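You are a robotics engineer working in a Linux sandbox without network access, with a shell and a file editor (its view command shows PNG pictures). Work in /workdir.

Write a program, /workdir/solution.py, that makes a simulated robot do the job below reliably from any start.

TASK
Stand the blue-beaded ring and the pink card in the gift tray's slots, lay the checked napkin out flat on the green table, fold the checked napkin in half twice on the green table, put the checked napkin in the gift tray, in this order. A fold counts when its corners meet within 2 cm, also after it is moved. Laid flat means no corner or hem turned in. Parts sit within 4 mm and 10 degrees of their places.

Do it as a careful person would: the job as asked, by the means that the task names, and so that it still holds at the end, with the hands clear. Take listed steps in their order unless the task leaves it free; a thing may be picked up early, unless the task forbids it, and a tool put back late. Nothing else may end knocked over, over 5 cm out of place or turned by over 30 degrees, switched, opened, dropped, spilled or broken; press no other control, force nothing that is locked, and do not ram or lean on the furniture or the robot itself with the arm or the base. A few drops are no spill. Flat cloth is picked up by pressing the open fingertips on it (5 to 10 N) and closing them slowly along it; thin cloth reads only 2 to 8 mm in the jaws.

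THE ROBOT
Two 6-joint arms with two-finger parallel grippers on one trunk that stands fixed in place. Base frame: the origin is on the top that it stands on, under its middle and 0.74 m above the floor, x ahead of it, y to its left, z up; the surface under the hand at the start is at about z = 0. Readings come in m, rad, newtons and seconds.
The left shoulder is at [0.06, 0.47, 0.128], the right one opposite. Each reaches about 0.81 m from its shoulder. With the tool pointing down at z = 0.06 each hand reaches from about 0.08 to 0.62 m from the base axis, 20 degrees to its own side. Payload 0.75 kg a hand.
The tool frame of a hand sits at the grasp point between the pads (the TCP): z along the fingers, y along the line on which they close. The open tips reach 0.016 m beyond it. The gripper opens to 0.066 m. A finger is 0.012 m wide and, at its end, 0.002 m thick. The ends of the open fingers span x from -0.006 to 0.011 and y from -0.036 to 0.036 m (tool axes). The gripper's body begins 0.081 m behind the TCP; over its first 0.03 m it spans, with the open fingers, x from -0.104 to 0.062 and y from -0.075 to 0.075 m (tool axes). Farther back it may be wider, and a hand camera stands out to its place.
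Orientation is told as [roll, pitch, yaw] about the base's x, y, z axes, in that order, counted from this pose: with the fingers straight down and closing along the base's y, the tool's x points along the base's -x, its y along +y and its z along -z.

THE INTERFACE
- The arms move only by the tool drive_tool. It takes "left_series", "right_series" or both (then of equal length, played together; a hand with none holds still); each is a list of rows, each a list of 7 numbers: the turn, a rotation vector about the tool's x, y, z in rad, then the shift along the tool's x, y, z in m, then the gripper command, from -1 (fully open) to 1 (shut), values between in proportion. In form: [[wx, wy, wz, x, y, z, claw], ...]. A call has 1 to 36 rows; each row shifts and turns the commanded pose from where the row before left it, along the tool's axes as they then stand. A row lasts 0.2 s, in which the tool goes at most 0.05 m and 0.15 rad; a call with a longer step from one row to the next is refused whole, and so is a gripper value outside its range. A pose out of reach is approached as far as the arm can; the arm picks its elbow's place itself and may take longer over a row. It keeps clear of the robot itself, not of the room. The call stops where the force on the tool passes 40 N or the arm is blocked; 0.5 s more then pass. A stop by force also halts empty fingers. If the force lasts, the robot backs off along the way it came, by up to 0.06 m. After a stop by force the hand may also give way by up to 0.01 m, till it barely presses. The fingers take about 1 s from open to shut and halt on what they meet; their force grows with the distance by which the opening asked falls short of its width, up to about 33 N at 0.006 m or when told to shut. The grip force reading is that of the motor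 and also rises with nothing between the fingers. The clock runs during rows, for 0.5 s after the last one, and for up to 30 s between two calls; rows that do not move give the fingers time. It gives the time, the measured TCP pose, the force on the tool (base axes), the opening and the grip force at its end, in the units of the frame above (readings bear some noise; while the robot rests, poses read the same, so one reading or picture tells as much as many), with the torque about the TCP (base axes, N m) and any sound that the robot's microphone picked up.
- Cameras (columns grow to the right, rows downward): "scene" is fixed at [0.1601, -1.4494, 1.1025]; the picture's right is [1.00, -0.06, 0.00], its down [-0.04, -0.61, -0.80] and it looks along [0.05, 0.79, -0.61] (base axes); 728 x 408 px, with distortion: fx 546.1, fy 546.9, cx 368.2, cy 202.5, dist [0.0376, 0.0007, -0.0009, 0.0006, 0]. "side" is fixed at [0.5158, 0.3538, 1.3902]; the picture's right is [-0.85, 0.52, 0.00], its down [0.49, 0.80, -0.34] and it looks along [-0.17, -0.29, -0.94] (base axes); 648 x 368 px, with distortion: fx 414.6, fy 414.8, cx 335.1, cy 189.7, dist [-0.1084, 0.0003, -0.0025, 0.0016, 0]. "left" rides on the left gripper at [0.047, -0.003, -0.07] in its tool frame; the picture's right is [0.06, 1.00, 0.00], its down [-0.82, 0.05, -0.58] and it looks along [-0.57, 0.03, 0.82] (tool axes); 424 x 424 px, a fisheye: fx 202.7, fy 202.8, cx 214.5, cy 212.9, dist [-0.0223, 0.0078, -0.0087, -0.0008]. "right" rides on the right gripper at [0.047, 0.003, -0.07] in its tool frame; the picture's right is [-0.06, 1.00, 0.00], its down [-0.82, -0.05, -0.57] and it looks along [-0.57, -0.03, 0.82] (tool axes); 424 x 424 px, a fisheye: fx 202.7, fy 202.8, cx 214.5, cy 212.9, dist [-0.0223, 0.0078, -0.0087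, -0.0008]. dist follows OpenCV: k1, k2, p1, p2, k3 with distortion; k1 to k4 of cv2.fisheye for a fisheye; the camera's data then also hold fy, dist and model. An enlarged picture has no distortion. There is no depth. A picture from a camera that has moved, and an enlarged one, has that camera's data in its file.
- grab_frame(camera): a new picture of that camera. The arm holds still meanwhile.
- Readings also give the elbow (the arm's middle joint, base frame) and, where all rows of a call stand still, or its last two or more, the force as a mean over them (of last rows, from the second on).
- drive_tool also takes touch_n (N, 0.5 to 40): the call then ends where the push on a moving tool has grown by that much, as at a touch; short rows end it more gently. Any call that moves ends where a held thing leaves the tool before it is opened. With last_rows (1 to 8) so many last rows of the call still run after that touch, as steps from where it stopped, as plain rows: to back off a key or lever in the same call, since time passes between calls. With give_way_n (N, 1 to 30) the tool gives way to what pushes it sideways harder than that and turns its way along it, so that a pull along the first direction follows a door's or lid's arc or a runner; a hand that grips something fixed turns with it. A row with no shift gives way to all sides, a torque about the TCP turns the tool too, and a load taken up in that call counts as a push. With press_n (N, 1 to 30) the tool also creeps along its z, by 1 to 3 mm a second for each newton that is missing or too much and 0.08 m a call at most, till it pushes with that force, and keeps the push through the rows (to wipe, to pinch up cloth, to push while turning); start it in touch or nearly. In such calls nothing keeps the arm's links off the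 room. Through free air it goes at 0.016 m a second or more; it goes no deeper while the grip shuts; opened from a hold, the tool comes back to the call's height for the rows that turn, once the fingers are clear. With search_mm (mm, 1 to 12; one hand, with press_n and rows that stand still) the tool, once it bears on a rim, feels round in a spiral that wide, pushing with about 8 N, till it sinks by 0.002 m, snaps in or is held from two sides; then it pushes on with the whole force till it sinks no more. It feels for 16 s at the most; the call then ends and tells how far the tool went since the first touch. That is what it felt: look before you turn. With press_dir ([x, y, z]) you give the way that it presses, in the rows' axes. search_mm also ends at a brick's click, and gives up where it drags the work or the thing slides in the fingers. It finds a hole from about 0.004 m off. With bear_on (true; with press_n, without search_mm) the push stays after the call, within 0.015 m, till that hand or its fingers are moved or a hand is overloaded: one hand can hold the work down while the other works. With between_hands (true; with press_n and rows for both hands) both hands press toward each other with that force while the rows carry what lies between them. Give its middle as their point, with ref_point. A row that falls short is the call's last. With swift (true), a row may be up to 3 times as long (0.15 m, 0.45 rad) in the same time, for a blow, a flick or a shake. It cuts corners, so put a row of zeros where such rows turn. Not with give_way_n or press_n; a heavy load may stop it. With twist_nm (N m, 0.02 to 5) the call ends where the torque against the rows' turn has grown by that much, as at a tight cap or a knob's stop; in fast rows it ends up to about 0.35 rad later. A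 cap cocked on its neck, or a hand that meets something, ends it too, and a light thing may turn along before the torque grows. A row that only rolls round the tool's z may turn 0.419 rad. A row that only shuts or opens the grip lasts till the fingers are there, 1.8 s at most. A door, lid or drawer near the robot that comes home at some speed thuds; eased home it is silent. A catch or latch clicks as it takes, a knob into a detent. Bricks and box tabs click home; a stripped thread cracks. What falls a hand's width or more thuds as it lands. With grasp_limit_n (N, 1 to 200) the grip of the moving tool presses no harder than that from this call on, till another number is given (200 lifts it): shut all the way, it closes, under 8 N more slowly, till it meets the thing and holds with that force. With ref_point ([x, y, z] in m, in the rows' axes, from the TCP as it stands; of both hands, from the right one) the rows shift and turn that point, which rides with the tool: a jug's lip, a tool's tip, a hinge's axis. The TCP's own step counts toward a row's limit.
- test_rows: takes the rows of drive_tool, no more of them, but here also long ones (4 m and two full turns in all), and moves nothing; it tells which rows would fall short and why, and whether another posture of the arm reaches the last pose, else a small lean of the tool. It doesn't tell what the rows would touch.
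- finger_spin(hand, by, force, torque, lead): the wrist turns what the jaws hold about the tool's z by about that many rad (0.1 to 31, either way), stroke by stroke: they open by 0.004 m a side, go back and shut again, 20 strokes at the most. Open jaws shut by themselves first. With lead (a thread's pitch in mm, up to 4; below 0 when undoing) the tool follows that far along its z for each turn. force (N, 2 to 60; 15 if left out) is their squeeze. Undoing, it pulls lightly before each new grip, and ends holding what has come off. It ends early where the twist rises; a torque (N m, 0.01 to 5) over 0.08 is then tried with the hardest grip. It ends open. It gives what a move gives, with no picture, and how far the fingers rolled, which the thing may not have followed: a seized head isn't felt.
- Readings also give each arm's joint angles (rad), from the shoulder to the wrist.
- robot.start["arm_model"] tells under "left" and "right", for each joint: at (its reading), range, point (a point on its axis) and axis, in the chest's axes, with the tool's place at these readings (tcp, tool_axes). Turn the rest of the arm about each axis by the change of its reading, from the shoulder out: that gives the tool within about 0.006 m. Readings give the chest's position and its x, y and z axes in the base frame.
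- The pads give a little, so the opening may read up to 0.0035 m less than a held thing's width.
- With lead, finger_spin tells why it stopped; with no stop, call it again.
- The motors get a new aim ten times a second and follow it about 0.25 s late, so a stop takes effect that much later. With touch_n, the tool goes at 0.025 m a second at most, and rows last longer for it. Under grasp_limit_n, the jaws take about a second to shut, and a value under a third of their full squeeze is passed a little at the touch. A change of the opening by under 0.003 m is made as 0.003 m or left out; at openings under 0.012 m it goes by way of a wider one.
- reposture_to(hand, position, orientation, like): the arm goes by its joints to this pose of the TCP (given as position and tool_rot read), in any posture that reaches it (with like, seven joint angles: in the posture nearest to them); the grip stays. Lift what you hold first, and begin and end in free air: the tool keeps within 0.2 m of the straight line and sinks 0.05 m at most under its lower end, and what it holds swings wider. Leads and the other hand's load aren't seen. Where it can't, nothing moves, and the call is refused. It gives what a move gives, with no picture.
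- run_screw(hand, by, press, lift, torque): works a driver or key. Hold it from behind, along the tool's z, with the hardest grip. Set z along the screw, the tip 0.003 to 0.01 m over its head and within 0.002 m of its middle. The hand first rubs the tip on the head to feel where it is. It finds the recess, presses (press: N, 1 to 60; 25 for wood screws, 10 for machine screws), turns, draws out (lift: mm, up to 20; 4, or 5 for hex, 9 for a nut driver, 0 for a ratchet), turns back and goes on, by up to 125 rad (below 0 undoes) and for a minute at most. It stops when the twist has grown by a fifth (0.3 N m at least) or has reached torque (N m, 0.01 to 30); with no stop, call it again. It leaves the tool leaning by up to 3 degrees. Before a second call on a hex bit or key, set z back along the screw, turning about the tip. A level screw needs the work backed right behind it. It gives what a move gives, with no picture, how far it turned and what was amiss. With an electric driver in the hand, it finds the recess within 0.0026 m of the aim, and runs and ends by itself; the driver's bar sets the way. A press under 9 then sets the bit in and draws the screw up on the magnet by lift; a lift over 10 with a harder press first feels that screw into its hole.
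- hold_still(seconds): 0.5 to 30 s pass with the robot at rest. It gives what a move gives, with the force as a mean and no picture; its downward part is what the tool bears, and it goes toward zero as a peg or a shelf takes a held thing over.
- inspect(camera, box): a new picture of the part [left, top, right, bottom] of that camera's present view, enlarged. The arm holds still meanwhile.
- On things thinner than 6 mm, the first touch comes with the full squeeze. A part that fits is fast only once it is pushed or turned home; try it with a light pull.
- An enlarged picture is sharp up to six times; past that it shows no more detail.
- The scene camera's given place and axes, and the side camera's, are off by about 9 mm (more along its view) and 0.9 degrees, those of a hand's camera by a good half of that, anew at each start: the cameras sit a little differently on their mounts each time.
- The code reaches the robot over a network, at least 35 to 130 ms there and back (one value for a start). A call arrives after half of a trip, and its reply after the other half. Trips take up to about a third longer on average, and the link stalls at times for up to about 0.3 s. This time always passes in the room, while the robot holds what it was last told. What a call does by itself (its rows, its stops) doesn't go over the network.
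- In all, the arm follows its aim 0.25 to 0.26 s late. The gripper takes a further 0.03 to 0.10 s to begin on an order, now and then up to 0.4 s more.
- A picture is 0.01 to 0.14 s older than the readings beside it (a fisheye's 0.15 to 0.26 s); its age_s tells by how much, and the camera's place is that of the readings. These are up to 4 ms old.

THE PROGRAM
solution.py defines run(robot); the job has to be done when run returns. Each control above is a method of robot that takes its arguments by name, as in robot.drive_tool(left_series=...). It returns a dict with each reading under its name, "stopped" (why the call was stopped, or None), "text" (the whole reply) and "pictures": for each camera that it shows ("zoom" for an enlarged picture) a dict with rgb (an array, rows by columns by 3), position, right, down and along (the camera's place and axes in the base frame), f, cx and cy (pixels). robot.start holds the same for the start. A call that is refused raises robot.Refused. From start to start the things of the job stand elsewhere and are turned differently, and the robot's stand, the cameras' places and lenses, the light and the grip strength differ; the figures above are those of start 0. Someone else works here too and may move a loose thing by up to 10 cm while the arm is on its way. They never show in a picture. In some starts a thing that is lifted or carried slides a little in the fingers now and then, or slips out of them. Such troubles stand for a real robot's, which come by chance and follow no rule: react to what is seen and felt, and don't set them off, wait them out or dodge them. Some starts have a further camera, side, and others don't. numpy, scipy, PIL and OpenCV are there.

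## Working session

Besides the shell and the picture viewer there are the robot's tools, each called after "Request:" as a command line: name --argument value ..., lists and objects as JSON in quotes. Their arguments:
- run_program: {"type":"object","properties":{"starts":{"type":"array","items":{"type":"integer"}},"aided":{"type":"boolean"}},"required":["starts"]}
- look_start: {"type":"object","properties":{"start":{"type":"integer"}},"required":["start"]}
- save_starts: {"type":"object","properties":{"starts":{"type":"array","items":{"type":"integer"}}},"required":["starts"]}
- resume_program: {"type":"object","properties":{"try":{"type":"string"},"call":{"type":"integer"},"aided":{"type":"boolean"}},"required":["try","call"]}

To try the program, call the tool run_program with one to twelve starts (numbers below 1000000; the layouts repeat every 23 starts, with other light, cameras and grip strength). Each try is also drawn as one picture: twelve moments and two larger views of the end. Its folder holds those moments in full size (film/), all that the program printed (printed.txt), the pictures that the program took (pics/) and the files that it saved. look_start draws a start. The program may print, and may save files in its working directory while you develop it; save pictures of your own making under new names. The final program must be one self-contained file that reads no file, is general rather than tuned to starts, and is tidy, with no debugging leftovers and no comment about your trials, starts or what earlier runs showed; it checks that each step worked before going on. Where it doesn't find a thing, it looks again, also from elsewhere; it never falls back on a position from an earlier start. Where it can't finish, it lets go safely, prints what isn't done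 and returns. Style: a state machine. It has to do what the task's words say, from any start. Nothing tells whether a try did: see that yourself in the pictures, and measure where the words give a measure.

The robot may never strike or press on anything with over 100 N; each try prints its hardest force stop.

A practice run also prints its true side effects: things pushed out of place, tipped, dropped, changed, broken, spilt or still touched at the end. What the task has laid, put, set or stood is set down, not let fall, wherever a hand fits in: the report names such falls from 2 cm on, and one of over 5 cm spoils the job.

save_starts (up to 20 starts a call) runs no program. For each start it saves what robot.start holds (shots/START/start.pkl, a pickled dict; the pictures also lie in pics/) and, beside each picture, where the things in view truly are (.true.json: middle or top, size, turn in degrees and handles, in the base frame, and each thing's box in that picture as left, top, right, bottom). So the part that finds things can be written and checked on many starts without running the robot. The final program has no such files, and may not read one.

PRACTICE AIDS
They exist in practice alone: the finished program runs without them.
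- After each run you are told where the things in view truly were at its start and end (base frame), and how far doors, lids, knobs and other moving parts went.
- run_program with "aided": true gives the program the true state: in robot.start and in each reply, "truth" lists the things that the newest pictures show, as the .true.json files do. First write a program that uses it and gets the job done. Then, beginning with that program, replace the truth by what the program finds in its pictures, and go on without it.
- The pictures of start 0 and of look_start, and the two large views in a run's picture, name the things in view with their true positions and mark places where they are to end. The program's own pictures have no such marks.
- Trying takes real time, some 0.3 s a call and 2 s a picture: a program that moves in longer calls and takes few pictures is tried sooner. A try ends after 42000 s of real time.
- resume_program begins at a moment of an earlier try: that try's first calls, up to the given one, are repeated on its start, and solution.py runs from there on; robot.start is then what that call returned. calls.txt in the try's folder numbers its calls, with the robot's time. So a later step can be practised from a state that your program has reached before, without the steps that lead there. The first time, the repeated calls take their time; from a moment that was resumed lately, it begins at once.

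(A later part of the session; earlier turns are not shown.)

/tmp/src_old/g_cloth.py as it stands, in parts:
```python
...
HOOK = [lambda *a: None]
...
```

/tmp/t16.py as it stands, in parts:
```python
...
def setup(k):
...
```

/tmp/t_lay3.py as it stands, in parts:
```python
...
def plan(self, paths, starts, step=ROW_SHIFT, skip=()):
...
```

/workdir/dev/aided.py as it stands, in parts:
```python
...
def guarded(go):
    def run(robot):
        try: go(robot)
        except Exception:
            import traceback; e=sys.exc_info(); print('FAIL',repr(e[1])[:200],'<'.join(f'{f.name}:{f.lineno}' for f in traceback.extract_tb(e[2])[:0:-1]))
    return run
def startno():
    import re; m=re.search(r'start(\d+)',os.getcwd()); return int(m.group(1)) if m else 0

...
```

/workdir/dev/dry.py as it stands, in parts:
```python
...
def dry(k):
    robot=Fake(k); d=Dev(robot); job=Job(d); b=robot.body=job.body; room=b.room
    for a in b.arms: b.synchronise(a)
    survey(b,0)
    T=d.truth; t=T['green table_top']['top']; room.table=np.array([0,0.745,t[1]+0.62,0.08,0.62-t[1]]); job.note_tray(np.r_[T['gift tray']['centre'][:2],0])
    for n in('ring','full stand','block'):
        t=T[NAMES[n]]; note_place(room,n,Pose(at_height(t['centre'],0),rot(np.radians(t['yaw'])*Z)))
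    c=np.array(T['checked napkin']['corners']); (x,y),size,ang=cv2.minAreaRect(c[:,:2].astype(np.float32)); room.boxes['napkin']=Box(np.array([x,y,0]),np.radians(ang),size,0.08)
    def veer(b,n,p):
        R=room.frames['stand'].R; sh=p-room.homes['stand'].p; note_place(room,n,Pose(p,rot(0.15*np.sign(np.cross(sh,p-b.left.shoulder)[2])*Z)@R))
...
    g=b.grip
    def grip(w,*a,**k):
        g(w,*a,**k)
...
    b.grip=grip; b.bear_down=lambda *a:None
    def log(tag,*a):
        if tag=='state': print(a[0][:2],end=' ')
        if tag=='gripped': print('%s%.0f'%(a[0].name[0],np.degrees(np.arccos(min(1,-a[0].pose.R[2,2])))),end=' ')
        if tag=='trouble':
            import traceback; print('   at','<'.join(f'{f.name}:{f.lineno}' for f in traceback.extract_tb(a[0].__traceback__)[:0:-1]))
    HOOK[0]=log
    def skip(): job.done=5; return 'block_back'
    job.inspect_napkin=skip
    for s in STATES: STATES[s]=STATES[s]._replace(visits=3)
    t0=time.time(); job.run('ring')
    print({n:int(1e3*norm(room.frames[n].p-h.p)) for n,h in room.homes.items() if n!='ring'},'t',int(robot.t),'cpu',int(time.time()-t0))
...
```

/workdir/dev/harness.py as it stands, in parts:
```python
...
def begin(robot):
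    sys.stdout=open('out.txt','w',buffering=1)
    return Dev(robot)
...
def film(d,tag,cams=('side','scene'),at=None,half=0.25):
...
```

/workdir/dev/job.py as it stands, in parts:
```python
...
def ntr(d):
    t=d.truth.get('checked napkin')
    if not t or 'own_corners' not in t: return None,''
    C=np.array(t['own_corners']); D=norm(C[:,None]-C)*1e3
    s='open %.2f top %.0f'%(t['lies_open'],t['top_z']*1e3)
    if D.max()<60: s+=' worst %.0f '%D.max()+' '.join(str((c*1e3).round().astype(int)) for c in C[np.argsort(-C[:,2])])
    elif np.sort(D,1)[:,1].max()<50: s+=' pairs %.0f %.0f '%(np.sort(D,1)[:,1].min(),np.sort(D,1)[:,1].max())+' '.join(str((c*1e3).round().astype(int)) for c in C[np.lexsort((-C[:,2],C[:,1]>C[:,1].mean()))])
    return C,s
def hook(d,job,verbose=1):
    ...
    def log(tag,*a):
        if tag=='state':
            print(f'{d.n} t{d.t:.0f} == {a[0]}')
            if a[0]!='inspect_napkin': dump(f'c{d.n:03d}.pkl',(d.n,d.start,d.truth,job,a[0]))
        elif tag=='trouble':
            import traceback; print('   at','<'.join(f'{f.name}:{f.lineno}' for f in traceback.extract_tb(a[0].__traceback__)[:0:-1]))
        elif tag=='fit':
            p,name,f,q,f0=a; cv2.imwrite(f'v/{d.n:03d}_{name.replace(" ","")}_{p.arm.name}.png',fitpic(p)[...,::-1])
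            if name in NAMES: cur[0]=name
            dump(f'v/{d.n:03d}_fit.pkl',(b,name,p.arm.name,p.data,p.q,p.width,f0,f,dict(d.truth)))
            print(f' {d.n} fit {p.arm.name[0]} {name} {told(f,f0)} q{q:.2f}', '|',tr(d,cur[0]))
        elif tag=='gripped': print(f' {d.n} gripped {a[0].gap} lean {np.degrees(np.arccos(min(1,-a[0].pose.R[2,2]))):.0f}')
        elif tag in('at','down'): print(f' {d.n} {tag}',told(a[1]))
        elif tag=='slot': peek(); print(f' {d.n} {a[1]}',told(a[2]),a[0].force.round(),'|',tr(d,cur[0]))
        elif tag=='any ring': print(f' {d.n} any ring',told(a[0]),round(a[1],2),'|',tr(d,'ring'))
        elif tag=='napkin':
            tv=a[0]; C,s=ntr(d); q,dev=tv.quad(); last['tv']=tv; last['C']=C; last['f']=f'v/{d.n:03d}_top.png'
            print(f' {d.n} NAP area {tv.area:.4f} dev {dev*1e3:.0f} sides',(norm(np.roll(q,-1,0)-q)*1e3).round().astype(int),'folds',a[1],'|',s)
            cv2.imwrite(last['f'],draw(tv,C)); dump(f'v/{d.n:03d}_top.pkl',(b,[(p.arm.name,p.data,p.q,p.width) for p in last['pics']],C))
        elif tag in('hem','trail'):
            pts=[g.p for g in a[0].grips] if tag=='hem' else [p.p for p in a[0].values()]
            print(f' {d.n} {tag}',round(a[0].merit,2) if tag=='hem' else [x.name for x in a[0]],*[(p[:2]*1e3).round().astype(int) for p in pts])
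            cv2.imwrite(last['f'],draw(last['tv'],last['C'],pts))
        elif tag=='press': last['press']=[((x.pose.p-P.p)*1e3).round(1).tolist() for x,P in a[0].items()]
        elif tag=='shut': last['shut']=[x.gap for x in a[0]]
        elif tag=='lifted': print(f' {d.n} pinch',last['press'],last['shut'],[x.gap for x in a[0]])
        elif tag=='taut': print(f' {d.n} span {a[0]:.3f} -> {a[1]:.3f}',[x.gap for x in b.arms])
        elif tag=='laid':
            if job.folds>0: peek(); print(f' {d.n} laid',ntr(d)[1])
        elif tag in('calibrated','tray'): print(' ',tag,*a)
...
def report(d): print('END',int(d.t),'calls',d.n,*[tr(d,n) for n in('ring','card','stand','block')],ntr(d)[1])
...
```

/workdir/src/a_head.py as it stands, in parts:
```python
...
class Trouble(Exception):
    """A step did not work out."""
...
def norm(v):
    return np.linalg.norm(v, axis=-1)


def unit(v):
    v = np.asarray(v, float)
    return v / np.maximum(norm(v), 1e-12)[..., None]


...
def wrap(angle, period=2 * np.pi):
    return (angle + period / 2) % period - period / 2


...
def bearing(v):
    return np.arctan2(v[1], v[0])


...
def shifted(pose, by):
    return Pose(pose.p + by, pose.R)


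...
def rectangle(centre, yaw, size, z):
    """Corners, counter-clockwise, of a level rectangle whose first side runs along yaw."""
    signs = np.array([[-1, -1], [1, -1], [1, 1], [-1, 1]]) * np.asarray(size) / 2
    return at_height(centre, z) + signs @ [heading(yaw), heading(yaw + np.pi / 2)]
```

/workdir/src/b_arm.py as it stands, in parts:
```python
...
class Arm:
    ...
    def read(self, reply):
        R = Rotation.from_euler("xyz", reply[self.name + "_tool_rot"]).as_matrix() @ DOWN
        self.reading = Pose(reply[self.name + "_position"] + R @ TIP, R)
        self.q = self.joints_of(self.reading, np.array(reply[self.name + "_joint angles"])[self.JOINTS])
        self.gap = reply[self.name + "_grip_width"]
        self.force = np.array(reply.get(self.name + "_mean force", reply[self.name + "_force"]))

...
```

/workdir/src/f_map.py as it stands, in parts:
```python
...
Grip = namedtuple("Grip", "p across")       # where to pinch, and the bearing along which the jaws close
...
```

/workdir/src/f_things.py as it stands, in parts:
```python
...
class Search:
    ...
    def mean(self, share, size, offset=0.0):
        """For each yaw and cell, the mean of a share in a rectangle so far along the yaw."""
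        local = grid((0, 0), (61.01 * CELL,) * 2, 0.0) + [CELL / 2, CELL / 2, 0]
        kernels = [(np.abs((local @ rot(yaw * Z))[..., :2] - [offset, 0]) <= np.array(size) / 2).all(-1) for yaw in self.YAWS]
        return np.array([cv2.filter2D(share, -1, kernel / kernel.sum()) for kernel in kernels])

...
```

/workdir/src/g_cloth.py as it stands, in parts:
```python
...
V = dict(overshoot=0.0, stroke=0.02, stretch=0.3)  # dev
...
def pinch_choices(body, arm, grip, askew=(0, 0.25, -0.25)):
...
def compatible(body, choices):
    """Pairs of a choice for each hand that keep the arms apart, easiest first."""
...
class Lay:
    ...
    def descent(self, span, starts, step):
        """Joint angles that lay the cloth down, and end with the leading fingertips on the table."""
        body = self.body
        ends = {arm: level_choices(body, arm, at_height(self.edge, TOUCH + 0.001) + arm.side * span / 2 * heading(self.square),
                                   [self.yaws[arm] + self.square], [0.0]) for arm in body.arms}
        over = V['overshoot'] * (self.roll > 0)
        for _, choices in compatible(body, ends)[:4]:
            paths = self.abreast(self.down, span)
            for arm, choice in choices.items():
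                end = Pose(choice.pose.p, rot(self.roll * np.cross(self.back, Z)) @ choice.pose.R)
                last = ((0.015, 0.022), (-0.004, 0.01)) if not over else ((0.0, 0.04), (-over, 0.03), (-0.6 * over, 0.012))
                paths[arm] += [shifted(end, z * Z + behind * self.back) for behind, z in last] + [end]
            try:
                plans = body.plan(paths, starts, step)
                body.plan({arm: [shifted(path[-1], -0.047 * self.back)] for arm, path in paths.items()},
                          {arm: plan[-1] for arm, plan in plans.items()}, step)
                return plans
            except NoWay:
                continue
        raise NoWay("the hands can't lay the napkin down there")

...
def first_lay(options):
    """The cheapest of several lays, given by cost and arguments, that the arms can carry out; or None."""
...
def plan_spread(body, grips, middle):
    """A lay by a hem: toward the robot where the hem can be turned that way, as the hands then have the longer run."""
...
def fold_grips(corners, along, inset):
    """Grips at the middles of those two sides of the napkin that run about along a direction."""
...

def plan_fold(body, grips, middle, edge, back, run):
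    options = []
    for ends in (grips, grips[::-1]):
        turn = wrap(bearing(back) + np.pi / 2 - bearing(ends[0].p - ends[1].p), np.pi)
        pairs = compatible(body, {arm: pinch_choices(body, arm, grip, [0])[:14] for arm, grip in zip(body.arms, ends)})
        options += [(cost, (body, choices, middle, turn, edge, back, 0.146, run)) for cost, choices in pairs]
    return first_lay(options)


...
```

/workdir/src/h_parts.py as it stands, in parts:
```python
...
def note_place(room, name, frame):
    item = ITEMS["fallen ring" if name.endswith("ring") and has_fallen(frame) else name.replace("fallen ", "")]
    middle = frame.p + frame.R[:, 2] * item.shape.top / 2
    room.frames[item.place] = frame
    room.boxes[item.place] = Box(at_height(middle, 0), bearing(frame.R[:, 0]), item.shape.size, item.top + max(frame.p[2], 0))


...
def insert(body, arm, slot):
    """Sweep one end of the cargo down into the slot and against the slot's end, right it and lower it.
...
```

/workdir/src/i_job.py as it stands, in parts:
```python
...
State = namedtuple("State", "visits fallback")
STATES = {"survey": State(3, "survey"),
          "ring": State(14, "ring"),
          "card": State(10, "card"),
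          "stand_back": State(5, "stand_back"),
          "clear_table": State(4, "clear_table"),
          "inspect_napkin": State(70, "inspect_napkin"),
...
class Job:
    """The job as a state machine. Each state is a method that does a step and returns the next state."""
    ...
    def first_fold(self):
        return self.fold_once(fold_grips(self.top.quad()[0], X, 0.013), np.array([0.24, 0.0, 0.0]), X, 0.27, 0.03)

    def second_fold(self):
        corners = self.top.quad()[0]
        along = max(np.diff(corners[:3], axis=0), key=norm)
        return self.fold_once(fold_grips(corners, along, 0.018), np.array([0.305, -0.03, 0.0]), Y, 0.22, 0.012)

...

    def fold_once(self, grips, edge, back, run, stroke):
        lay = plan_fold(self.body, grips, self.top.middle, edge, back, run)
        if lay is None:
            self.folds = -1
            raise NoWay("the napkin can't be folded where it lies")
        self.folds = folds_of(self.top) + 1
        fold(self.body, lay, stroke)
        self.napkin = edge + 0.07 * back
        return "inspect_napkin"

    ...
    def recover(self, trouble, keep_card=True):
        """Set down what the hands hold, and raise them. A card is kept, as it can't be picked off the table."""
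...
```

```bash
cd /workdir && python - <<'E'
import re
s=open('src/g_cloth.py').read()
s=s.replace("""                body.plan({arm: [shifted(path[-1], -0.047 * self.back)] for arm, path in paths.items()},""","""                body.plan({arm: [shifted(path[-1], -(0.047 if self.roll else 0.03) * self.back)] for arm, path in paths.items()},""")
s=s.replace("""def plan_fold(body, grips, middle, edge, back, run):
    options = []
    for ends in (grips, grips[::-1]):
        turn = wrap(bearing(back) + np.pi / 2 - bearing(ends[0].p - ends[1].p), np.pi)
        pairs = compatible(body, {arm: pinch_choices(body, arm, grip, [0])[:14] for arm, grip in zip(body.arms, ends)})
        options += [(cost, (body, choices, middle, turn, edge, back, 0.146, run)) for cost, choices in pairs]
    return first_lay(options)
""","""def plan_fold(body, grips, middle, edges, back, run):
    options = []
    for ends in (grips, grips[::-1]):
        turn = wrap(bearing(back) + np.pi / 2 - bearing(ends[0].p - ends[1].p), np.pi)
        pairs = compatible(body, {arm: pinch_choices(body, arm, grip, [0])[:14] for arm, grip in zip(body.arms, ends)})
        options += [(cost + 0.3 * k, (body, choices, middle, turn, edge, back, 0.146, run))
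                    for cost, choices in pairs[:3] for k, edge in enumerate(edges)]
    return first_lay(options)
""")
open('src/g_cloth.py','w').write(s)
s=open('src/i_job.py').read()
s=s.replace("np.array([0.24, 0.0, 0.0]), X, 0.27, 0.03)","[0.24 * X, 0.27 * X], X, 0.27, 0.03)")
s=s.replace("""        return self.fold_once(fold_grips(corners, along, 0.018), np.array([0.305, -0.03, 0.0]), Y, 0.22, 0.012)""","""        edges = np.array([[0.305, -0.02, 0.0], [0.28, -0.005, 0.0], [0.33, -0.005, 0.0]])
        return self.fold_once(fold_grips(corners, along, 0.018), edges, Y, 0.22, 0.012)""")
s=s.replace("""    def fold_once(self, grips, edge, back, run, stroke):
        lay = plan_fold(self.body, grips, self.top.middle, edge, back, run)""","""    def fold_once(self, grips, edges, back, run, stroke):
        lay = plan_fold(self.body, grips, self.top.middle, edges, back, run)""")
s=s.replace("self.napkin = edge + 0.07 * back","self.napkin = lay.edge + 0.07 * back")
open('src/i_job.py','w').write(s)
E
cat > /tmp/t_lay4.py <<'E'
import sys; sys.path.insert(0,'/tmp')
from t16 import *
import time,g_cloth
rng=np.random.default_rng(0)
for k in (6,18):
    job,b,room=setup(k)
    for n in('ring','napkin'): room.boxes.pop(n)
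    note_place(room,'block',Pose(np.array([0.172,0.29,0]),rot(np.pi/2*Z)))
    for trial in range(8):
        for a in b.arms: a.errors=rng.normal(0,1,17)*Arm.SPREAD
        t=time.time()
        C=rectangle([0.39,0,0],rng.normal(0,0.04),(0.34,0.34),0)
        l1=plan_fold(b,fold_grips(C,X,0.013),C.mean(0),[0.24*X,0.27*X],X,0.27)
        C=rectangle([0.31,0,0],rng.normal(0,0.04),(0.17,0.34),0)
        l2=plan_fold(b,fold_grips(C,Y,0.018),C.mean(0),np.array([[0.305, -0.02, 0.0], [0.28, -0.005, 0.0], [0.33, -0.005, 0.0]]),Y,0.22)
        C=rectangle([0.39,0,0],rng.normal(0,0.04),(0.34,0.34),0); out=[]
        for i in range(4):
            a,c=C[i],C[(i+1)%4]; u=unit(c-a); inw=np.cross(Z,u)
            lay=plan_spread(b,[Grip(a+0.011*u+0.031*inw,bearing(inw)),Grip(c-0.011*u+0.031*inw,bearing(inw))],C.mean(0))
            out.append('%s:%s'%(['right','far','left','near'][i],lay and int(lay.back[0])))
        print(k,l1 and l1.edge,l2 and (l2.edge,round(l2.square,2)),*out,round(time.time()-t,1))
E
python /tmp/t_lay4.py
```

```text
6 [0.24 0.   0.  ] (array([ 0.305, -0.02 ,  0.   ]), np.float64(0.0)) right:1 far:-1 left:1 near:1 7.6
6 [0.24 0.   0.  ] (array([ 0.305, -0.02 ,  0.   ]), np.float64(-0.0)) right:1 far:-1 left:1 near:1 6.0
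6 [0.24 0.   0.  ] (array([ 0.305, -0.02 ,  0.   ]), np.float64(0.0)) right:1 far:-1 left:1 near:1 6.3
6 [0.24 0.   0.  ] (array([ 0.305, -0.02 ,  0.   ]), np.float64(-0.0)) right:1 far:-1 left:1 near:1 6.8
6 [0.24 0.   0.  ] (array([ 0.305, -0.02 ,  0.   ]), np.float64(0.0)) right:1 far:-1 left:1 near:1 5.7
6 [0.24 0.   0.  ] (array([ 0.305, -0.02 ,  0.   ]), np.float64(0.0)) right:1 far:-1 left:1 near:1 5.9
6 [0.24 0.   0.  ] (array([ 0.305, -0.02 ,  0.   ]), np.float64(0.0)) right:1 far:-1 left:1 near:1 5.5
6 [0.24 0.   0.  ] (array([ 0.305, -0.02 ,  0.   ]), np.float64(-0.0)) right:1 far:-1 left:1 near:1 5.5
18 [0.24 0.   0.  ] (array([ 0.305, -0.02 ,  0.   ]), np.float64(-0.0)) right:1 far:-1 left:1 near:1 5.5
18 [0.24 0.   0.  ] (array([ 0.305, -0.02 ,  0.   ]), np.float64(0.0)) right:1 far:-1 left:1 near:1 5.9
18 [0.24 0.   0.  ] (array([ 0.305, -0.02 ,  0.   ]), np.float64(-0.0)) right:1 far:-1 left:1 near:1 6.0
18 [0.24 0.   0.  ] (array([ 0.305, -0.02 ,  0.   ]), np.float64(0.0)) right:1 far:-1 left:1 near:1 5.9
18 [0.24 0.   0.  ] (array([ 0.305, -0.02 ,  0.   ]), np.float64(-0.0)) right:1 far:-1 left:1 near:1 5.8
18 [0.24 0.   0.  ] (array([ 0.305, -0.02 ,  0.   ]), np.float64(0.0)) right:None far:-1 left:1 near:1 5.6
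18 [0.24 0.   0.  ] (array([ 0.305, -0.02 ,  0.   ]), np.float64(-0.0)) right:1 far:-1 left:1 near:1 5.6
18 [0.24 0.   0.  ] (array([ 0.305, -0.02 ,  0.   ]), np.float64(0.0)) right:1 far:-1 left:1 near:1 5.4
```

```bash
cd /workdir && cat > dev/exp.py <<'E'
"""dev: capped runs with the truth deciding what is flat or folded"""
from job import *
import g_cloth, f_map
def true_folds(d):
    t=d.truth['checked napkin']; C=np.array(t['own_corners']); D=np.sort(norm(C[:,None]-C),1)
    if D.max()<0.0205: return 2
    if D[:,1].max()<0.02 and D[:,2].min()>0.3: return 1
    if D[:,1].min()>0.329 and t['lies_open']>=0.96: return 0
    return None
def sides(d):
    t=d.truth['checked napkin']; C=np.array(t['own_corners']); c=C.mean(0); o=np.argsort(np.arctan2(*(C-c)[:,1::-1].T))
    return ' '.join('%d:%s'%(i,(C[i]*1e3).round().astype(int)) for i in o)
def gated(d,job,cap,gate=True,films=True):
    own=g_cloth.folds_of; log0=HOOK[0]
    def log(tag,*a):
        if tag=='napkin':
            log0(tag,a[0],(own(a[0]),true_folds(d)))
            if d.truth['checked napkin']['lies_open']>0.8: print('     ',sides(d))
            return
        if tag=='centre': print(f' {d.n} centre',*[np.round(x,4) if not isinstance(x,Arm) else '' for x in a]); return
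        if tag=='taut':
            log0(tag,*a)
            if films: film(d,'taut',('scene',),[0.42,0,0.2],0.27); print('     hang',sides(d),'back',a[2].back)
            return
        if tag=='laid':
            if films: film(d,'laid',('scene',),[0.38,0,0.03],0.24); print(f' {d.n} laid',ntr(d)[1],sides(d))
            return
        log0(tag,*a)
    HOOK[0]=log
    if gate: i_job.folds_of=lambda top: true_folds(d)
    i_job.STATES['inspect_napkin']=State(job.visits['inspect_napkin']+cap,'inspect_napkin')
    i_job.STATES['flatten']=State(job.visits['flatten']+cap-1,'inspect_napkin')
def batch(variants,cap):
    def go(robot):
        v=variants[startno()]; V.update(v); d=begin(robot); print('variant',v)
        job=Job(d); d.body=job.body; hook(d,job); gated(d,job,cap)
        finish=job.finish; job.finish=lambda:None; job.__dict__.pop('finish'); Job.finish,fin=(lambda s:None),Job.finish
        job.run()
        if job.visits['inspect_napkin']==0:
            print('RIGID FAILED',job.done); job.recover(Trouble('x'),False); job.room.boxes.pop('napkin',None); job.run('inspect_napkin')
        fin(job); report(d)
    return guarded(go)
E
grep -n "LOG('centre'" src/h_parts.py
cat > solution.py <<'E'
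import sys; sys.path.insert(0,'/workdir/dev')
from exp import *
A,B,C=dict(overshoot=0.0),dict(overshoot=0.02),dict(overshoot=0.0,stretch=0.5)
run=batch({39:A,43:B,44:C,36:A,41:B,23:C,27:A,30:B,32:C,34:A,37:B,45:C},11)
E
python -c "import solution"; cat dev/dry.py
```

```text
295:        LOG('centre', off)
"""kinematic dry run of the rigid part of the job"""
import sys,os; sys.path[:0]=['/workdir','/workdir/dev','/workdir/src']
from fake import *
from job import *
import h_parts,f_things
def dry(k):
    robot=Fake(k); d=Dev(robot); job=Job(d); b=robot.body=job.body; room=b.room
    for a in b.arms: b.synchronise(a)
    survey(b,0)
    T=d.truth; t=T['green table_top']['top']; room.table=np.array([0,0.745,t[1]+0.62,0.08,0.62-t[1]]); job.note_tray(np.r_[T['gift tray']['centre'][:2],0])
    for n in('ring','full stand','block'):
        t=T[NAMES[n]]; note_place(room,n,Pose(at_height(t['centre'],0),rot(np.radians(t['yaw'])*Z)))
    c=np.array(T['checked napkin']['corners']); (x,y),size,ang=cv2.minAreaRect(c[:,:2].astype(np.float32)); room.boxes['napkin']=Box(np.array([x,y,0]),np.radians(ang),size,0.08)
    def veer(b,n,p):
        R=room.frames['stand'].R; sh=p-room.homes['stand'].p; note_place(room,n,Pose(p,rot(0.15*np.sign(np.cross(sh,p-b.left.shoulder)[2])*Z)@R))
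    h_parts.refine=lambda p,f,*a,**k:(f,1.0); i_job.find=lambda *a:None; h_parts.find=veer; i_job.find_tray=lambda b,t:t
    g=b.grip
    def grip(w,*a,**k):
        g(w,*a,**k)
        for arm,v in w.items(): arm.gap={0.042:0.0513,0.015:0.03,0.021:0.036,0:0.0003,0.002:0.016}.get(round(v,3),v) if not k else v
    b.grip=grip; b.bear_down=lambda *a:None
    def log(tag,*a):
        if tag=='state': print(a[0][:2],end=' ')
        if tag=='gripped': print('%s%.0f'%(a[0].name[0],np.degrees(np.arccos(min(1,-a[0].pose.R[2,2])))),end=' ')
        if tag=='trouble':
            import traceback; print('   at','<'.join(f'{f.name}:{f.lineno}' for f in traceback.extract_tb(a[0].__traceback__)[:0:-1]))
    HOOK[0]=log
    def skip(): job.done=5; return 'block_back'
    job.inspect_napkin=skip
    for s in STATES: STATES[s]=STATES[s]._replace(visits=3)
    t0=time.time(); job.run('ring')
    print({n:int(1e3*norm(room.frames[n].p-h.p)) for n,h in room.homes.items() if n!='ring'},'t',int(robot.t),'cpu',int(time.time()-t0))
for k in map(int,sys.argv[1:]):
    print('=== start',k); dry(k)
```

Request:
run_program --starts '[39,43,44,36,41,23,27,30,32,34,37,45]' --aided true

```text
start 39: the program ran to its end; ended at 937 s after 366 calls; force stops 0; side effects: none; picture: runs/032_start39/film.png
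truly, at the start (base frame, m): blue-beaded ring middle [0.129, 0.232, 0.038], turned -4.0 degrees; pink card middle [0.18, 0.417, 0.038], turned -123.0 degrees; checked napkin middle [0.391, 0.37, 0.023], its own corners [[0.298, 0.409, 0.031], [0.341, 0.32, 0.001], [0.354, 0.296, 0.045], [0.473, 0.468, 0.001]], 24% lying open; green table top [0.33, 0.005, 0.0], turned -90.0 degrees; gift tray top [0.305, -0.33, 0.005], turned -90.0 degrees; ring block middle [0.21, 0.275, 0.015], turned -90.0 degrees; card stand middle [0.181, 0.416, 0.013], turned -123.0 degrees; gift tray middle [0.33, -0.33, 0.016], turned -90.0 degrees
truly, at the end (base frame, m): blue-beaded ring middle [0.452, -0.27, 0.051], turned -90.0 degrees; pink card middle [0.452, -0.39, 0.043], turned -90.0 degrees; checked napkin middle [0.404, 0.096, 0.011], its own corners [[0.303, -0.047, 0.013], [0.404, -0.001, 0.001], [0.549, 0.261, 0.001], [0.337, 0.091, 0.011]], 31% lying open; green table top [0.33, 0.005, 0.0], turned -90.0 degrees; gift tray top [0.304, -0.33, 0.005], turned -90.0 degrees; gift tray middle [0.329, -0.33, 0.016], turned -90.0 degrees; ring block middle [0.21, 0.275, 0.015], turned -90.0 degrees; fretwork pane middle [0.142, -0.7, 0.053], turned 0.0 degrees; fretwork pane middle [0.142, -0.75, 0.053], turned 0.0 degrees

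start 43: the program ran to its end; ended at 767 s after 388 calls; force stops 0; side effects: none; picture: runs/032_start43/film.png
truly, at the start (base frame, m): blue-beaded ring middle [0.265, 0.112, 0.038], turned -115.0 degrees; pink card middle [0.185, 0.388, 0.038], turned -125.0 degrees; checked napkin middle [0.419, 0.386, 0.022], its own corners [[0.31, 0.443, 0.001], [0.37, 0.322, 0.001], [0.394, 0.283, 0.025], [0.525, 0.455, 0.001]], 26% lying open; green table top [0.33, 0.005, 0.0], turned -90.0 degrees; gift tray top [0.305, -0.33, 0.005], turned -90.0 degrees; ring block middle [0.258, 0.202, 0.015], turned -109.0 degrees; card stand middle [0.186, 0.387, 0.013], turned -125.0 degrees; gift tray middle [0.33, -0.33, 0.016], turned -90.0 degrees
truly, at the end (base frame, m): blue-beaded ring middle [0.453, -0.266, 0.051], turned -90.0 degrees; pink card middle [0.453, -0.387, 0.043], turned 90.0 degrees; checked napkin middle [0.319, 0.0, 0.003], its own corners [[0.156, -0.17, 0.001], [0.447, -0.129, 0.008], [0.487, 0.173, 0.001], [0.145, 0.159, 0.003]], 93% lying open; green table top [0.33, 0.005, 0.0], turned -90.0 degrees; gift tray top [0.305, -0.327, 0.005], turned -90.0 degrees; gift tray middle [0.33, -0.327, 0.016], turned -90.0 degrees; card stand middle [0.215, 0.39, 0.013], turned -126.0 degrees; ring block middle [0.257, 0.202, 0.016], turned -109.0 degrees; fretwork pane middle [0.142, -0.7, 0.053], turned 0.0 degrees; fretwork pane middle [0.142, -0.75, 0.053], turned 0.0 degrees

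start 44: the program ran to its end; ended at 695 s after 346 calls; force stops 0; side effects: none; picture: runs/032_start44/film.png
truly, at the start (base frame, m): blue-beaded ring middle [0.129, 0.223, 0.038], turned -34.0 degrees; pink card middle [0.2, 0.405, 0.038], turned -114.0 degrees; checked napkin middle [0.4, 0.398, 0.025], its own corners [[0.29, 0.405, 0.011], [0.37, 0.327, 0.001], [0.392, 0.331, 0.035], [0.458, 0.508, 0.001]], 25% lying open; green table top [0.33, 0.005, 0.0], turned -90.0 degrees; gift tray top [0.305, -0.33, 0.005], turned -90.0 degrees; ring block middle [0.21, 0.275, 0.015], turned -90.0 degrees; card stand middle [0.201, 0.405, 0.013], turned -114.0 degrees; gift tray middle [0.33, -0.33, 0.016], turned -90.0 degrees
truly, at the end (base frame, m): blue-beaded ring middle [0.453, -0.268, 0.051], turned -90.0 degrees; pink card middle [0.453, -0.389, 0.043], turned 90.0 degrees; checked napkin middle [0.326, 0.004, 0.001], its own corners [[0.496, 0.18, 0.001], [0.46, -0.131, 0.001], [0.159, -0.171, 0.001], [0.161, 0.161, 0.013]], 97% lying open; green table top [0.33, 0.005, 0.0], turned -90.0 degrees; gift tray top [0.306, -0.329, 0.005], turned -90.0 degrees; gift tray middle [0.331, -0.329, 0.016], turned -90.0 degrees; card stand middle [0.225, 0.386, 0.013], turned -114.0 degrees; ring block middle [0.21, 0.275, 0.015], turned -90.0 degrees; fretwork pane middle [0.142, -0.7, 0.053], turned 0.0 degrees

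start 36: the program ran to its end; ended at 584 s after 298 calls; force stops 0; side effects: none; picture: runs/032_start36/film.png
truly, at the start (base frame, m): blue-beaded ring middle [0.105, 0.123, 0.038], turned 71.0 degrees; pink card middle [0.221, 0.31, 0.038], turned -123.0 degrees; checked napkin middle [0.398, 0.346, 0.023], its own corners [[0.303, 0.371, 0.016], [0.363, 0.281, 0.001], [0.351, 0.29, 0.002], [0.479, 0.46, 0.001]], 21% lying open; green table top [0.33, 0.005, 0.0], turned -90.0 degrees; gift tray top [0.305, -0.33, 0.005], turned -90.0 degrees; card stand middle [0.222, 0.31, 0.013], turned -123.0 degrees; gift tray middle [0.33, -0.33, 0.016], turned -90.0 degrees; ring block middle [0.087, 0.204, 0.015], turned -108.0 degrees
truly, at the end (base frame, m): blue-beaded ring middle [0.453, -0.271, 0.051], turned -90.0 degrees; pink card middle [0.452, -0.392, 0.043], turned 90.0 degrees; checked napkin middle [0.399, 0.155, 0.011], its own corners [[0.204, 0.097, 0.001], [0.347, 0.189, 0.001], [0.587, 0.281, 0.001], [0.378, 0.089, 0.049]], 37% lying open; green table top [0.33, 0.005, 0.0], turned -90.0 degrees; gift tray top [0.305, -0.331, 0.005], turned -90.0 degrees; gift tray middle [0.33, -0.331, 0.016], turned -90.0 degrees; card stand middle [0.215, 0.302, 0.013], turned -123.0 degrees; fretwork pane middle [0.142, -0.7, 0.053], turned 0.0 degrees; fretwork pane middle [0.142, -0.75, 0.053], turned 0.0 degrees; ring block middle [0.087, 0.204, 0.015], turned -108.0 degrees

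start 41: the program ran to its end; ended at 1401 s after 576 calls; force stops 0; side effects: none; picture: runs/032_start41/film.png
truly, at the start (base frame, m): blue-beaded ring middle [0.115, 0.335, 0.038], turned -174.0 degrees; pink card middle [0.235, 0.383, 0.038], turned -79.0 degrees; checked napkin middle [0.355, 0.204, 0.019], its own corners [[0.243, 0.252, 0.004], [0.309, 0.145, 0.001], [0.301, 0.096, 0.001], [0.473, 0.299, 0.005]], 29% lying open; green table top [0.33, -0.045, 0.0], turned -90.0 degrees; gift tray top [0.305, -0.38, 0.005], turned -90.0 degrees; ring block middle [0.21, 0.225, 0.015], turned -90.0 degrees; card stand middle [0.236, 0.384, 0.013], turned -79.0 degrees; gift tray middle [0.33, -0.38, 0.016], turned -90.0 degrees
truly, at the end (base frame, m): blue-beaded ring middle [0.453, -0.319, 0.051], turned -90.0 degrees; pink card middle [0.454, -0.439, 0.043], turned 90.0 degrees; checked napkin middle [0.364, 0.006, 0.005], its own corners [[0.206, 0.181, 0.005], [0.186, -0.14, 0.001], [0.514, -0.172, 0.005], [0.54, 0.154, 0.009]], 93% lying open; green table top [0.33, -0.045, 0.0], turned -90.0 degrees; gift tray top [0.306, -0.38, 0.005], turned -90.0 degrees; gift tray middle [0.331, -0.38, 0.016], turned -90.0 degrees; ring block middle [0.211, 0.235, 0.015], turned -90.0 degrees; fretwork pane middle [0.142, -0.75, 0.053], turned 0.0 degrees

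start 23: the program ran to its end; ended at 740 s after 378 calls; force stops 0; side effects: none; picture: runs/032_start23/film.png
truly, at the start (base frame, m): blue-beaded ring middle [0.344, 0.049, 0.038], turned 157.0 degrees; pink card middle [0.259, 0.402, 0.038], turned -91.0 degrees; checked napkin middle [0.381, 0.286, 0.021], its own corners [[0.273, 0.307, 0.006], [0.342, 0.221, 0.001], [0.334, 0.231, 0.017], [0.461, 0.41, 0.001]], 25% lying open; green table top [0.33, -0.045, 0.0], turned -90.0 degrees; gift tray top [0.305, -0.38, 0.005], turned -90.0 degrees; ring block middle [0.322, 0.143, 0.015], turned -116.0 degrees; card stand middle [0.26, 0.402, 0.013], turned -91.0 degrees; gift tray middle [0.33, -0.38, 0.016], turned -90.0 degrees
truly, at the end (base frame, m): blue-beaded ring middle [0.452, -0.319, 0.051], turned 90.0 degrees; pink card middle [0.451, -0.44, 0.043], turned -90.0 degrees; checked napkin middle [0.447, 0.147, 0.01], its own corners [[0.44, 0.161, 0.001], [0.542, 0.245, 0.001], [0.364, 0.16, 0.001], [0.358, 0.045, 0.001]], 42% lying open; green table top [0.33, -0.045, 0.0], turned -90.0 degrees; gift tray top [0.304, -0.379, 0.005], turned -90.0 degrees; gift tray middle [0.329, -0.379, 0.016], turned -90.0 degrees; card stand middle [0.258, 0.401, 0.013], turned -91.0 degrees; ring block middle [0.32, 0.143, 0.017], turned -115.0 degrees; fretwork pane middle [0.142, -0.75, 0.053], turned 0.0 degrees

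start 27: the program ran to its end; ended at 707 s after 369 calls; force stops 0; side effects: none; picture: runs/032_start27/film.png
truly, at the start (base frame, m): blue-beaded ring middle [0.125, 0.227, 0.038], turned 142.0 degrees; pink card middle [0.256, 0.366, 0.038], turned -102.0 degrees; checked napkin middle [0.385, 0.222, 0.023], its own corners [[0.283, 0.286, 0.006], [0.314, 0.166, 0.001], [0.331, 0.191, 0.015], [0.466, 0.284, 0.001]], 22% lying open; green table top [0.33, -0.045, 0.0], turned -90.0 degrees; gift tray top [0.305, -0.38, 0.005], turned -90.0 degrees; card stand middle [0.257, 0.366, 0.013], turned -102.0 degrees; ring block middle [0.21, 0.225, 0.015], turned -90.0 degrees; gift tray middle [0.33, -0.38, 0.016], turned -90.0 degrees
truly, at the end (base frame, m): blue-beaded ring middle [0.452, -0.319, 0.051], turned -91.0 degrees; pink card middle [0.451, -0.44, 0.043], turned -90.0 degrees; checked napkin middle [0.311, -0.02, 0.005], its own corners [[0.158, 0.141, 0.002], [0.186, -0.147, 0.015], [0.447, -0.086, 0.027], [0.479, 0.089, 0.001]], 71% lying open; green table top [0.33, -0.045, 0.0], turned -90.0 degrees; gift tray top [0.304, -0.379, 0.005], turned -90.0 degrees; gift tray middle [0.329, -0.379, 0.016], turned -90.0 degrees; card stand middle [0.271, 0.366, 0.013], turned -101.0 degrees; ring block middle [0.212, 0.225, 0.015], turned -90.0 degrees; fretwork pane middle [0.142, -0.75, 0.053], turned 0.0 degrees

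start 30: the program ran to its end; ended at 544 s after 224 calls; force stops 0; side effects: none; picture: runs/032_start30/film.png
truly, at the start (base frame, m): blue-beaded ring middle [0.242, 0.183, 0.038], turned -169.0 degrees; pink card middle [0.23, 0.407, 0.038], turned -85.0 degrees; checked napkin middle [0.437, 0.374, 0.023], its own corners [[0.34, 0.39, 0.002], [0.407, 0.3, 0.001], [0.397, 0.301, 0.001], [0.528, 0.487, 0.002]], 21% lying open; green table top [0.33, 0.005, 0.0], turned -90.0 degrees; gift tray top [0.305, -0.33, 0.005], turned -90.0 degrees; gift tray middle [0.33, -0.33, 0.016], turned -90.0 degrees; ring block middle [0.21, 0.275, 0.015], turned -90.0 degrees; card stand middle [0.231, 0.407, 0.013], turned -85.0 degrees; fretwork pane middle [0.142, -0.7, 0.053], turned 0.0 degrees; fretwork pane middle [0.142, -0.75, 0.053], turned 0.0 degrees; pink votive middle [0.28, -0.85, 0.03], turned -90.0 degrees; pane block middle [0.142, -0.775, 0.013], turned -90.0 degrees; fretwork pane middle [0.142, -0.8, 0.053], turned 0.0 degrees
truly, at the end (base frame, m): blue-beaded ring middle [0.452, -0.27, 0.051], turned 90.0 degrees; pink card middle [0.452, -0.393, 0.051], turned 91.0 degrees; checked napkin middle [0.437, 0.374, 0.023], its own corners [[0.34, 0.39, 0.002], [0.407, 0.3, 0.001], [0.397, 0.301, 0.001], [0.528, 0.487, 0.002]], 21% lying open; green table top [0.33, 0.005, 0.0], turned -90.0 degrees; gift tray top [0.304, -0.33, 0.005], turned -90.0 degrees; gift tray middle [0.329, -0.33, 0.016], turned -90.0 degrees; fretwork pane middle [0.142, -0.7, 0.053], turned 0.0 degrees; fretwork pane middle [0.142, -0.75, 0.053], turned 0.0 degrees; card stand middle [0.258, -0.011, 0.013], turned -135.0 degrees; ring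 block middle [0.21, 0.275, 0.015], turned -90.0 degrees

start 32: the program ran to its end; ended at 678 s after 334 calls; force stops 0; side effects: none; picture: runs/032_start32/film.png
truly, at the start (base frame, m): blue-beaded ring middle [0.111, 0.293, 0.038], turned -3.0 degrees; pink card middle [0.261, 0.431, 0.038], turned -65.0 degrees; checked napkin middle [0.443, 0.343, 0.025], its own corners [[0.343, 0.37, 0.004], [0.403, 0.275, 0.001], [0.416, 0.253, 0.051], [0.518, 0.458, 0.002]], 23% lying open; green table top [0.33, 0.005, 0.0], turned -90.0 degrees; gift tray top [0.305, -0.33, 0.005], turned -90.0 degrees; gift tray middle [0.33, -0.33, 0.016], turned -90.0 degrees; card stand middle [0.262, 0.432, 0.013], turned -65.0 degrees; ring block middle [0.21, 0.275, 0.015], turned -90.0 degrees; fretwork pane middle [0.142, -0.7, 0.053], turned 0.0 degrees; fretwork pane middle [0.142, -0.75, 0.053], turned 0.0 degrees; pink votive middle [0.28, -0.85, 0.03], turned -90.0 degrees; pane block middle [0.142, -0.775, 0.013], turned -90.0 degrees; fretwork pane middle [0.142, -0.8, 0.053], turned 0.0 degrees
truly, at the end (base frame, m): blue-beaded ring middle [0.452, -0.267, 0.051], turned 90.0 degrees; pink card middle [0.453, -0.387, 0.043], turned 90.0 degrees; checked napkin middle [0.243, -0.014, 0.005], its own corners [[0.202, -0.2, 0.031], [0.348, -0.085, 0.001], [0.22, 0.208, 0.004], [0.382, 0.028, 0.016]], 47% lying open; green table top [0.33, 0.005, 0.0], turned -90.0 degrees; gift tray top [0.305, -0.328, 0.005], turned -90.0 degrees; card stand middle [0.26, 0.43, 0.013], turned -64.0 degrees; gift tray middle [0.33, -0.328, 0.016], turned -90.0 degrees; ring block middle [0.21, 0.275, 0.015], turned -90.0 degrees; fretwork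 pane middle [0.142, -0.7, 0.053], turned 0.0 degrees; fretwork pane middle [0.142, -0.75, 0.053], turned 0.0 degrees

start 34: the program ran to its end; ended at 760 s after 370 calls; force stops 0; side effects: none; picture: runs/032_start34/film.png
truly, at the start (base frame, m): blue-beaded ring middle [0.014, 0.226, 0.038], turned 5.0 degrees; pink card middle [0.165, 0.298, 0.038], turned -79.0 degrees; checked napkin middle [0.397, 0.376, 0.025], its own corners [[0.309, 0.441, 0.011], [0.313, 0.323, 0.001], [0.364, 0.337, 0.031], [0.504, 0.446, 0.001]], 21% lying open; green table top [0.33, 0.005, 0.0], turned -90.0 degrees; gift tray top [0.305, -0.33, 0.005], turned -90.0 degrees; gift tray middle [0.33, -0.33, 0.016], turned -90.0 degrees; card stand middle [0.166, 0.298, 0.013], turned -79.0 degrees; ring block middle [0.077, 0.227, 0.015], turned -97.0 degrees; pink votive middle [0.28, -0.85, 0.03], turned -90.0 degrees; pane block middle [0.142, -0.775, 0.013], turned -90.0 degrees
truly, at the end (base frame, m): blue-beaded ring middle [0.452, -0.27, 0.051], turned 90.0 degrees; pink card middle [0.451, -0.391, 0.043], turned -90.0 degrees; checked napkin middle [0.328, -0.02, 0.003], its own corners [[0.172, -0.122, 0.004], [0.471, -0.166, 0.001], [0.495, 0.146, 0.007], [0.194, 0.124, 0.001]], 87% lying open; green table top [0.33, 0.005, 0.0], turned -90.0 degrees; gift tray top [0.304, -0.33, 0.005], turned -90.0 degrees; gift tray middle [0.329, -0.33, 0.016], turned -90.0 degrees; card stand middle [0.163, 0.299, 0.013], turned -79.0 degrees; ring block middle [0.077, 0.227, 0.015], turned -97.0 degrees

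start 37: the program ran to its end; ended at 677 s after 335 calls; force stops 0; side effects: none; picture: runs/032_start37/film.png
truly, at the start (base frame, m): blue-beaded ring middle [0.122, 0.279, 0.038], turned -109.0 degrees; pink card middle [0.303, 0.461, 0.038], turned -98.0 degrees; checked napkin middle [0.377, 0.292, 0.024], its own corners [[0.292, 0.347, 0.001], [0.303, 0.234, 0.001], [0.319, 0.251, 0.008], [0.514, 0.358, 0.006]], 21% lying open; green table top [0.33, 0.005, 0.0], turned -90.0 degrees; gift tray top [0.305, -0.33, 0.005], turned -90.0 degrees; gift tray middle [0.33, -0.33, 0.016], turned -90.0 degrees; ring block middle [0.21, 0.275, 0.015], turned -90.0 degrees; card stand middle [0.304, 0.461, 0.013], turned -98.0 degrees; fretwork pane middle [0.142, -0.7, 0.053], turned 0.0 degrees; fretwork pane middle [0.142, -0.75, 0.053], turned 0.0 degrees; pink votive middle [0.28, -0.85, 0.03], turned -90.0 degrees; pane block middle [0.142, -0.775, 0.013], turned -90.0 degrees; fretwork pane middle [0.142, -0.8, 0.053], turned 0.0 degrees
truly, at the end (base frame, m): blue-beaded ring middle [0.451, -0.27, 0.051], turned 90.0 degrees; pink card middle [0.451, -0.391, 0.043], turned 90.0 degrees; checked napkin middle [0.311, 0.019, 0.002], its own corners [[0.147, -0.162, 0.001], [0.472, -0.124, 0.001], [0.47, 0.201, 0.001], [0.148, 0.178, 0.008]], 96% lying open; green table top [0.33, 0.005, 0.0], turned -90.0 degrees; gift tray top [0.304, -0.331, 0.005], turned -90.0 degrees; card stand middle [0.302, 0.461, 0.013], turned -97.0 degrees; gift tray middle [0.329, -0.331, 0.016], turned -90.0 degrees; ring block middle [0.21, 0.275, 0.015], turned -90.0 degrees; fretwork pane middle [0.142, -0.7, 0.053], turned 0.0 degrees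; fretwork pane middle [0.142, -0.75, 0.053], turned 0.0 degrees

start 45: the program ran to its end; ended at 664 s after 361 calls; force stops 0; side effects: none; picture: runs/032_start45/film.png
truly, at the start (base frame, m): blue-beaded ring middle [0.147, 0.152, 0.038], turned 71.0 degrees; pink card middle [0.26, 0.465, 0.038], turned -96.0 degrees; checked napkin middle [0.42, 0.358, 0.021], its own corners [[0.327, 0.362, 0.022], [0.375, 0.268, 0.001], [0.383, 0.305, 0.002], [0.493, 0.472, 0.001]], 22% lying open; green table top [0.33, 0.005, 0.0], turned -90.0 degrees; gift tray top [0.305, -0.33, 0.005], turned -90.0 degrees; gift tray middle [0.33, -0.33, 0.016], turned -90.0 degrees; ring block middle [0.159, 0.25, 0.015], turned -57.0 degrees; card stand middle [0.261, 0.465, 0.013], turned -96.0 degrees; fretwork pane middle [0.142, -0.75, 0.053], turned 0.0 degrees; pink votive middle [0.28, -0.85, 0.03], turned -90.0 degrees; pane block middle [0.142, -0.775, 0.013], turned -90.0 degrees; fretwork pane middle [0.142, -0.8, 0.053], turned 0.0 degrees
truly, at the end (base frame, m): blue-beaded ring middle [0.452, -0.268, 0.051], turned 90.0 degrees; pink card middle [0.453, -0.389, 0.043], turned -90.0 degrees; checked napkin middle [0.311, 0.029, 0.004], its own corners [[0.479, -0.134, 0.001], [0.2, -0.117, 0.001], [0.189, 0.151, 0.001], [0.44, 0.15, 0.006]], 83% lying open; green table top [0.33, 0.005, 0.0], turned -90.0 degrees; gift tray top [0.305, -0.329, 0.005], turned -90.0 degrees; card stand middle [0.262, 0.465, 0.013], turned -97.0 degrees; gift tray middle [0.33, -0.329, 0.016], turned -90.0 degrees; ring block middle [0.161, 0.251, 0.015], turned -57.0 degrees; fretwork pane middle [0.142, -0.7, 0.053], turned 0.0 degrees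; fretwork pane middle [0.142, -0.75, 0.053], turned 0.0 degrees
```

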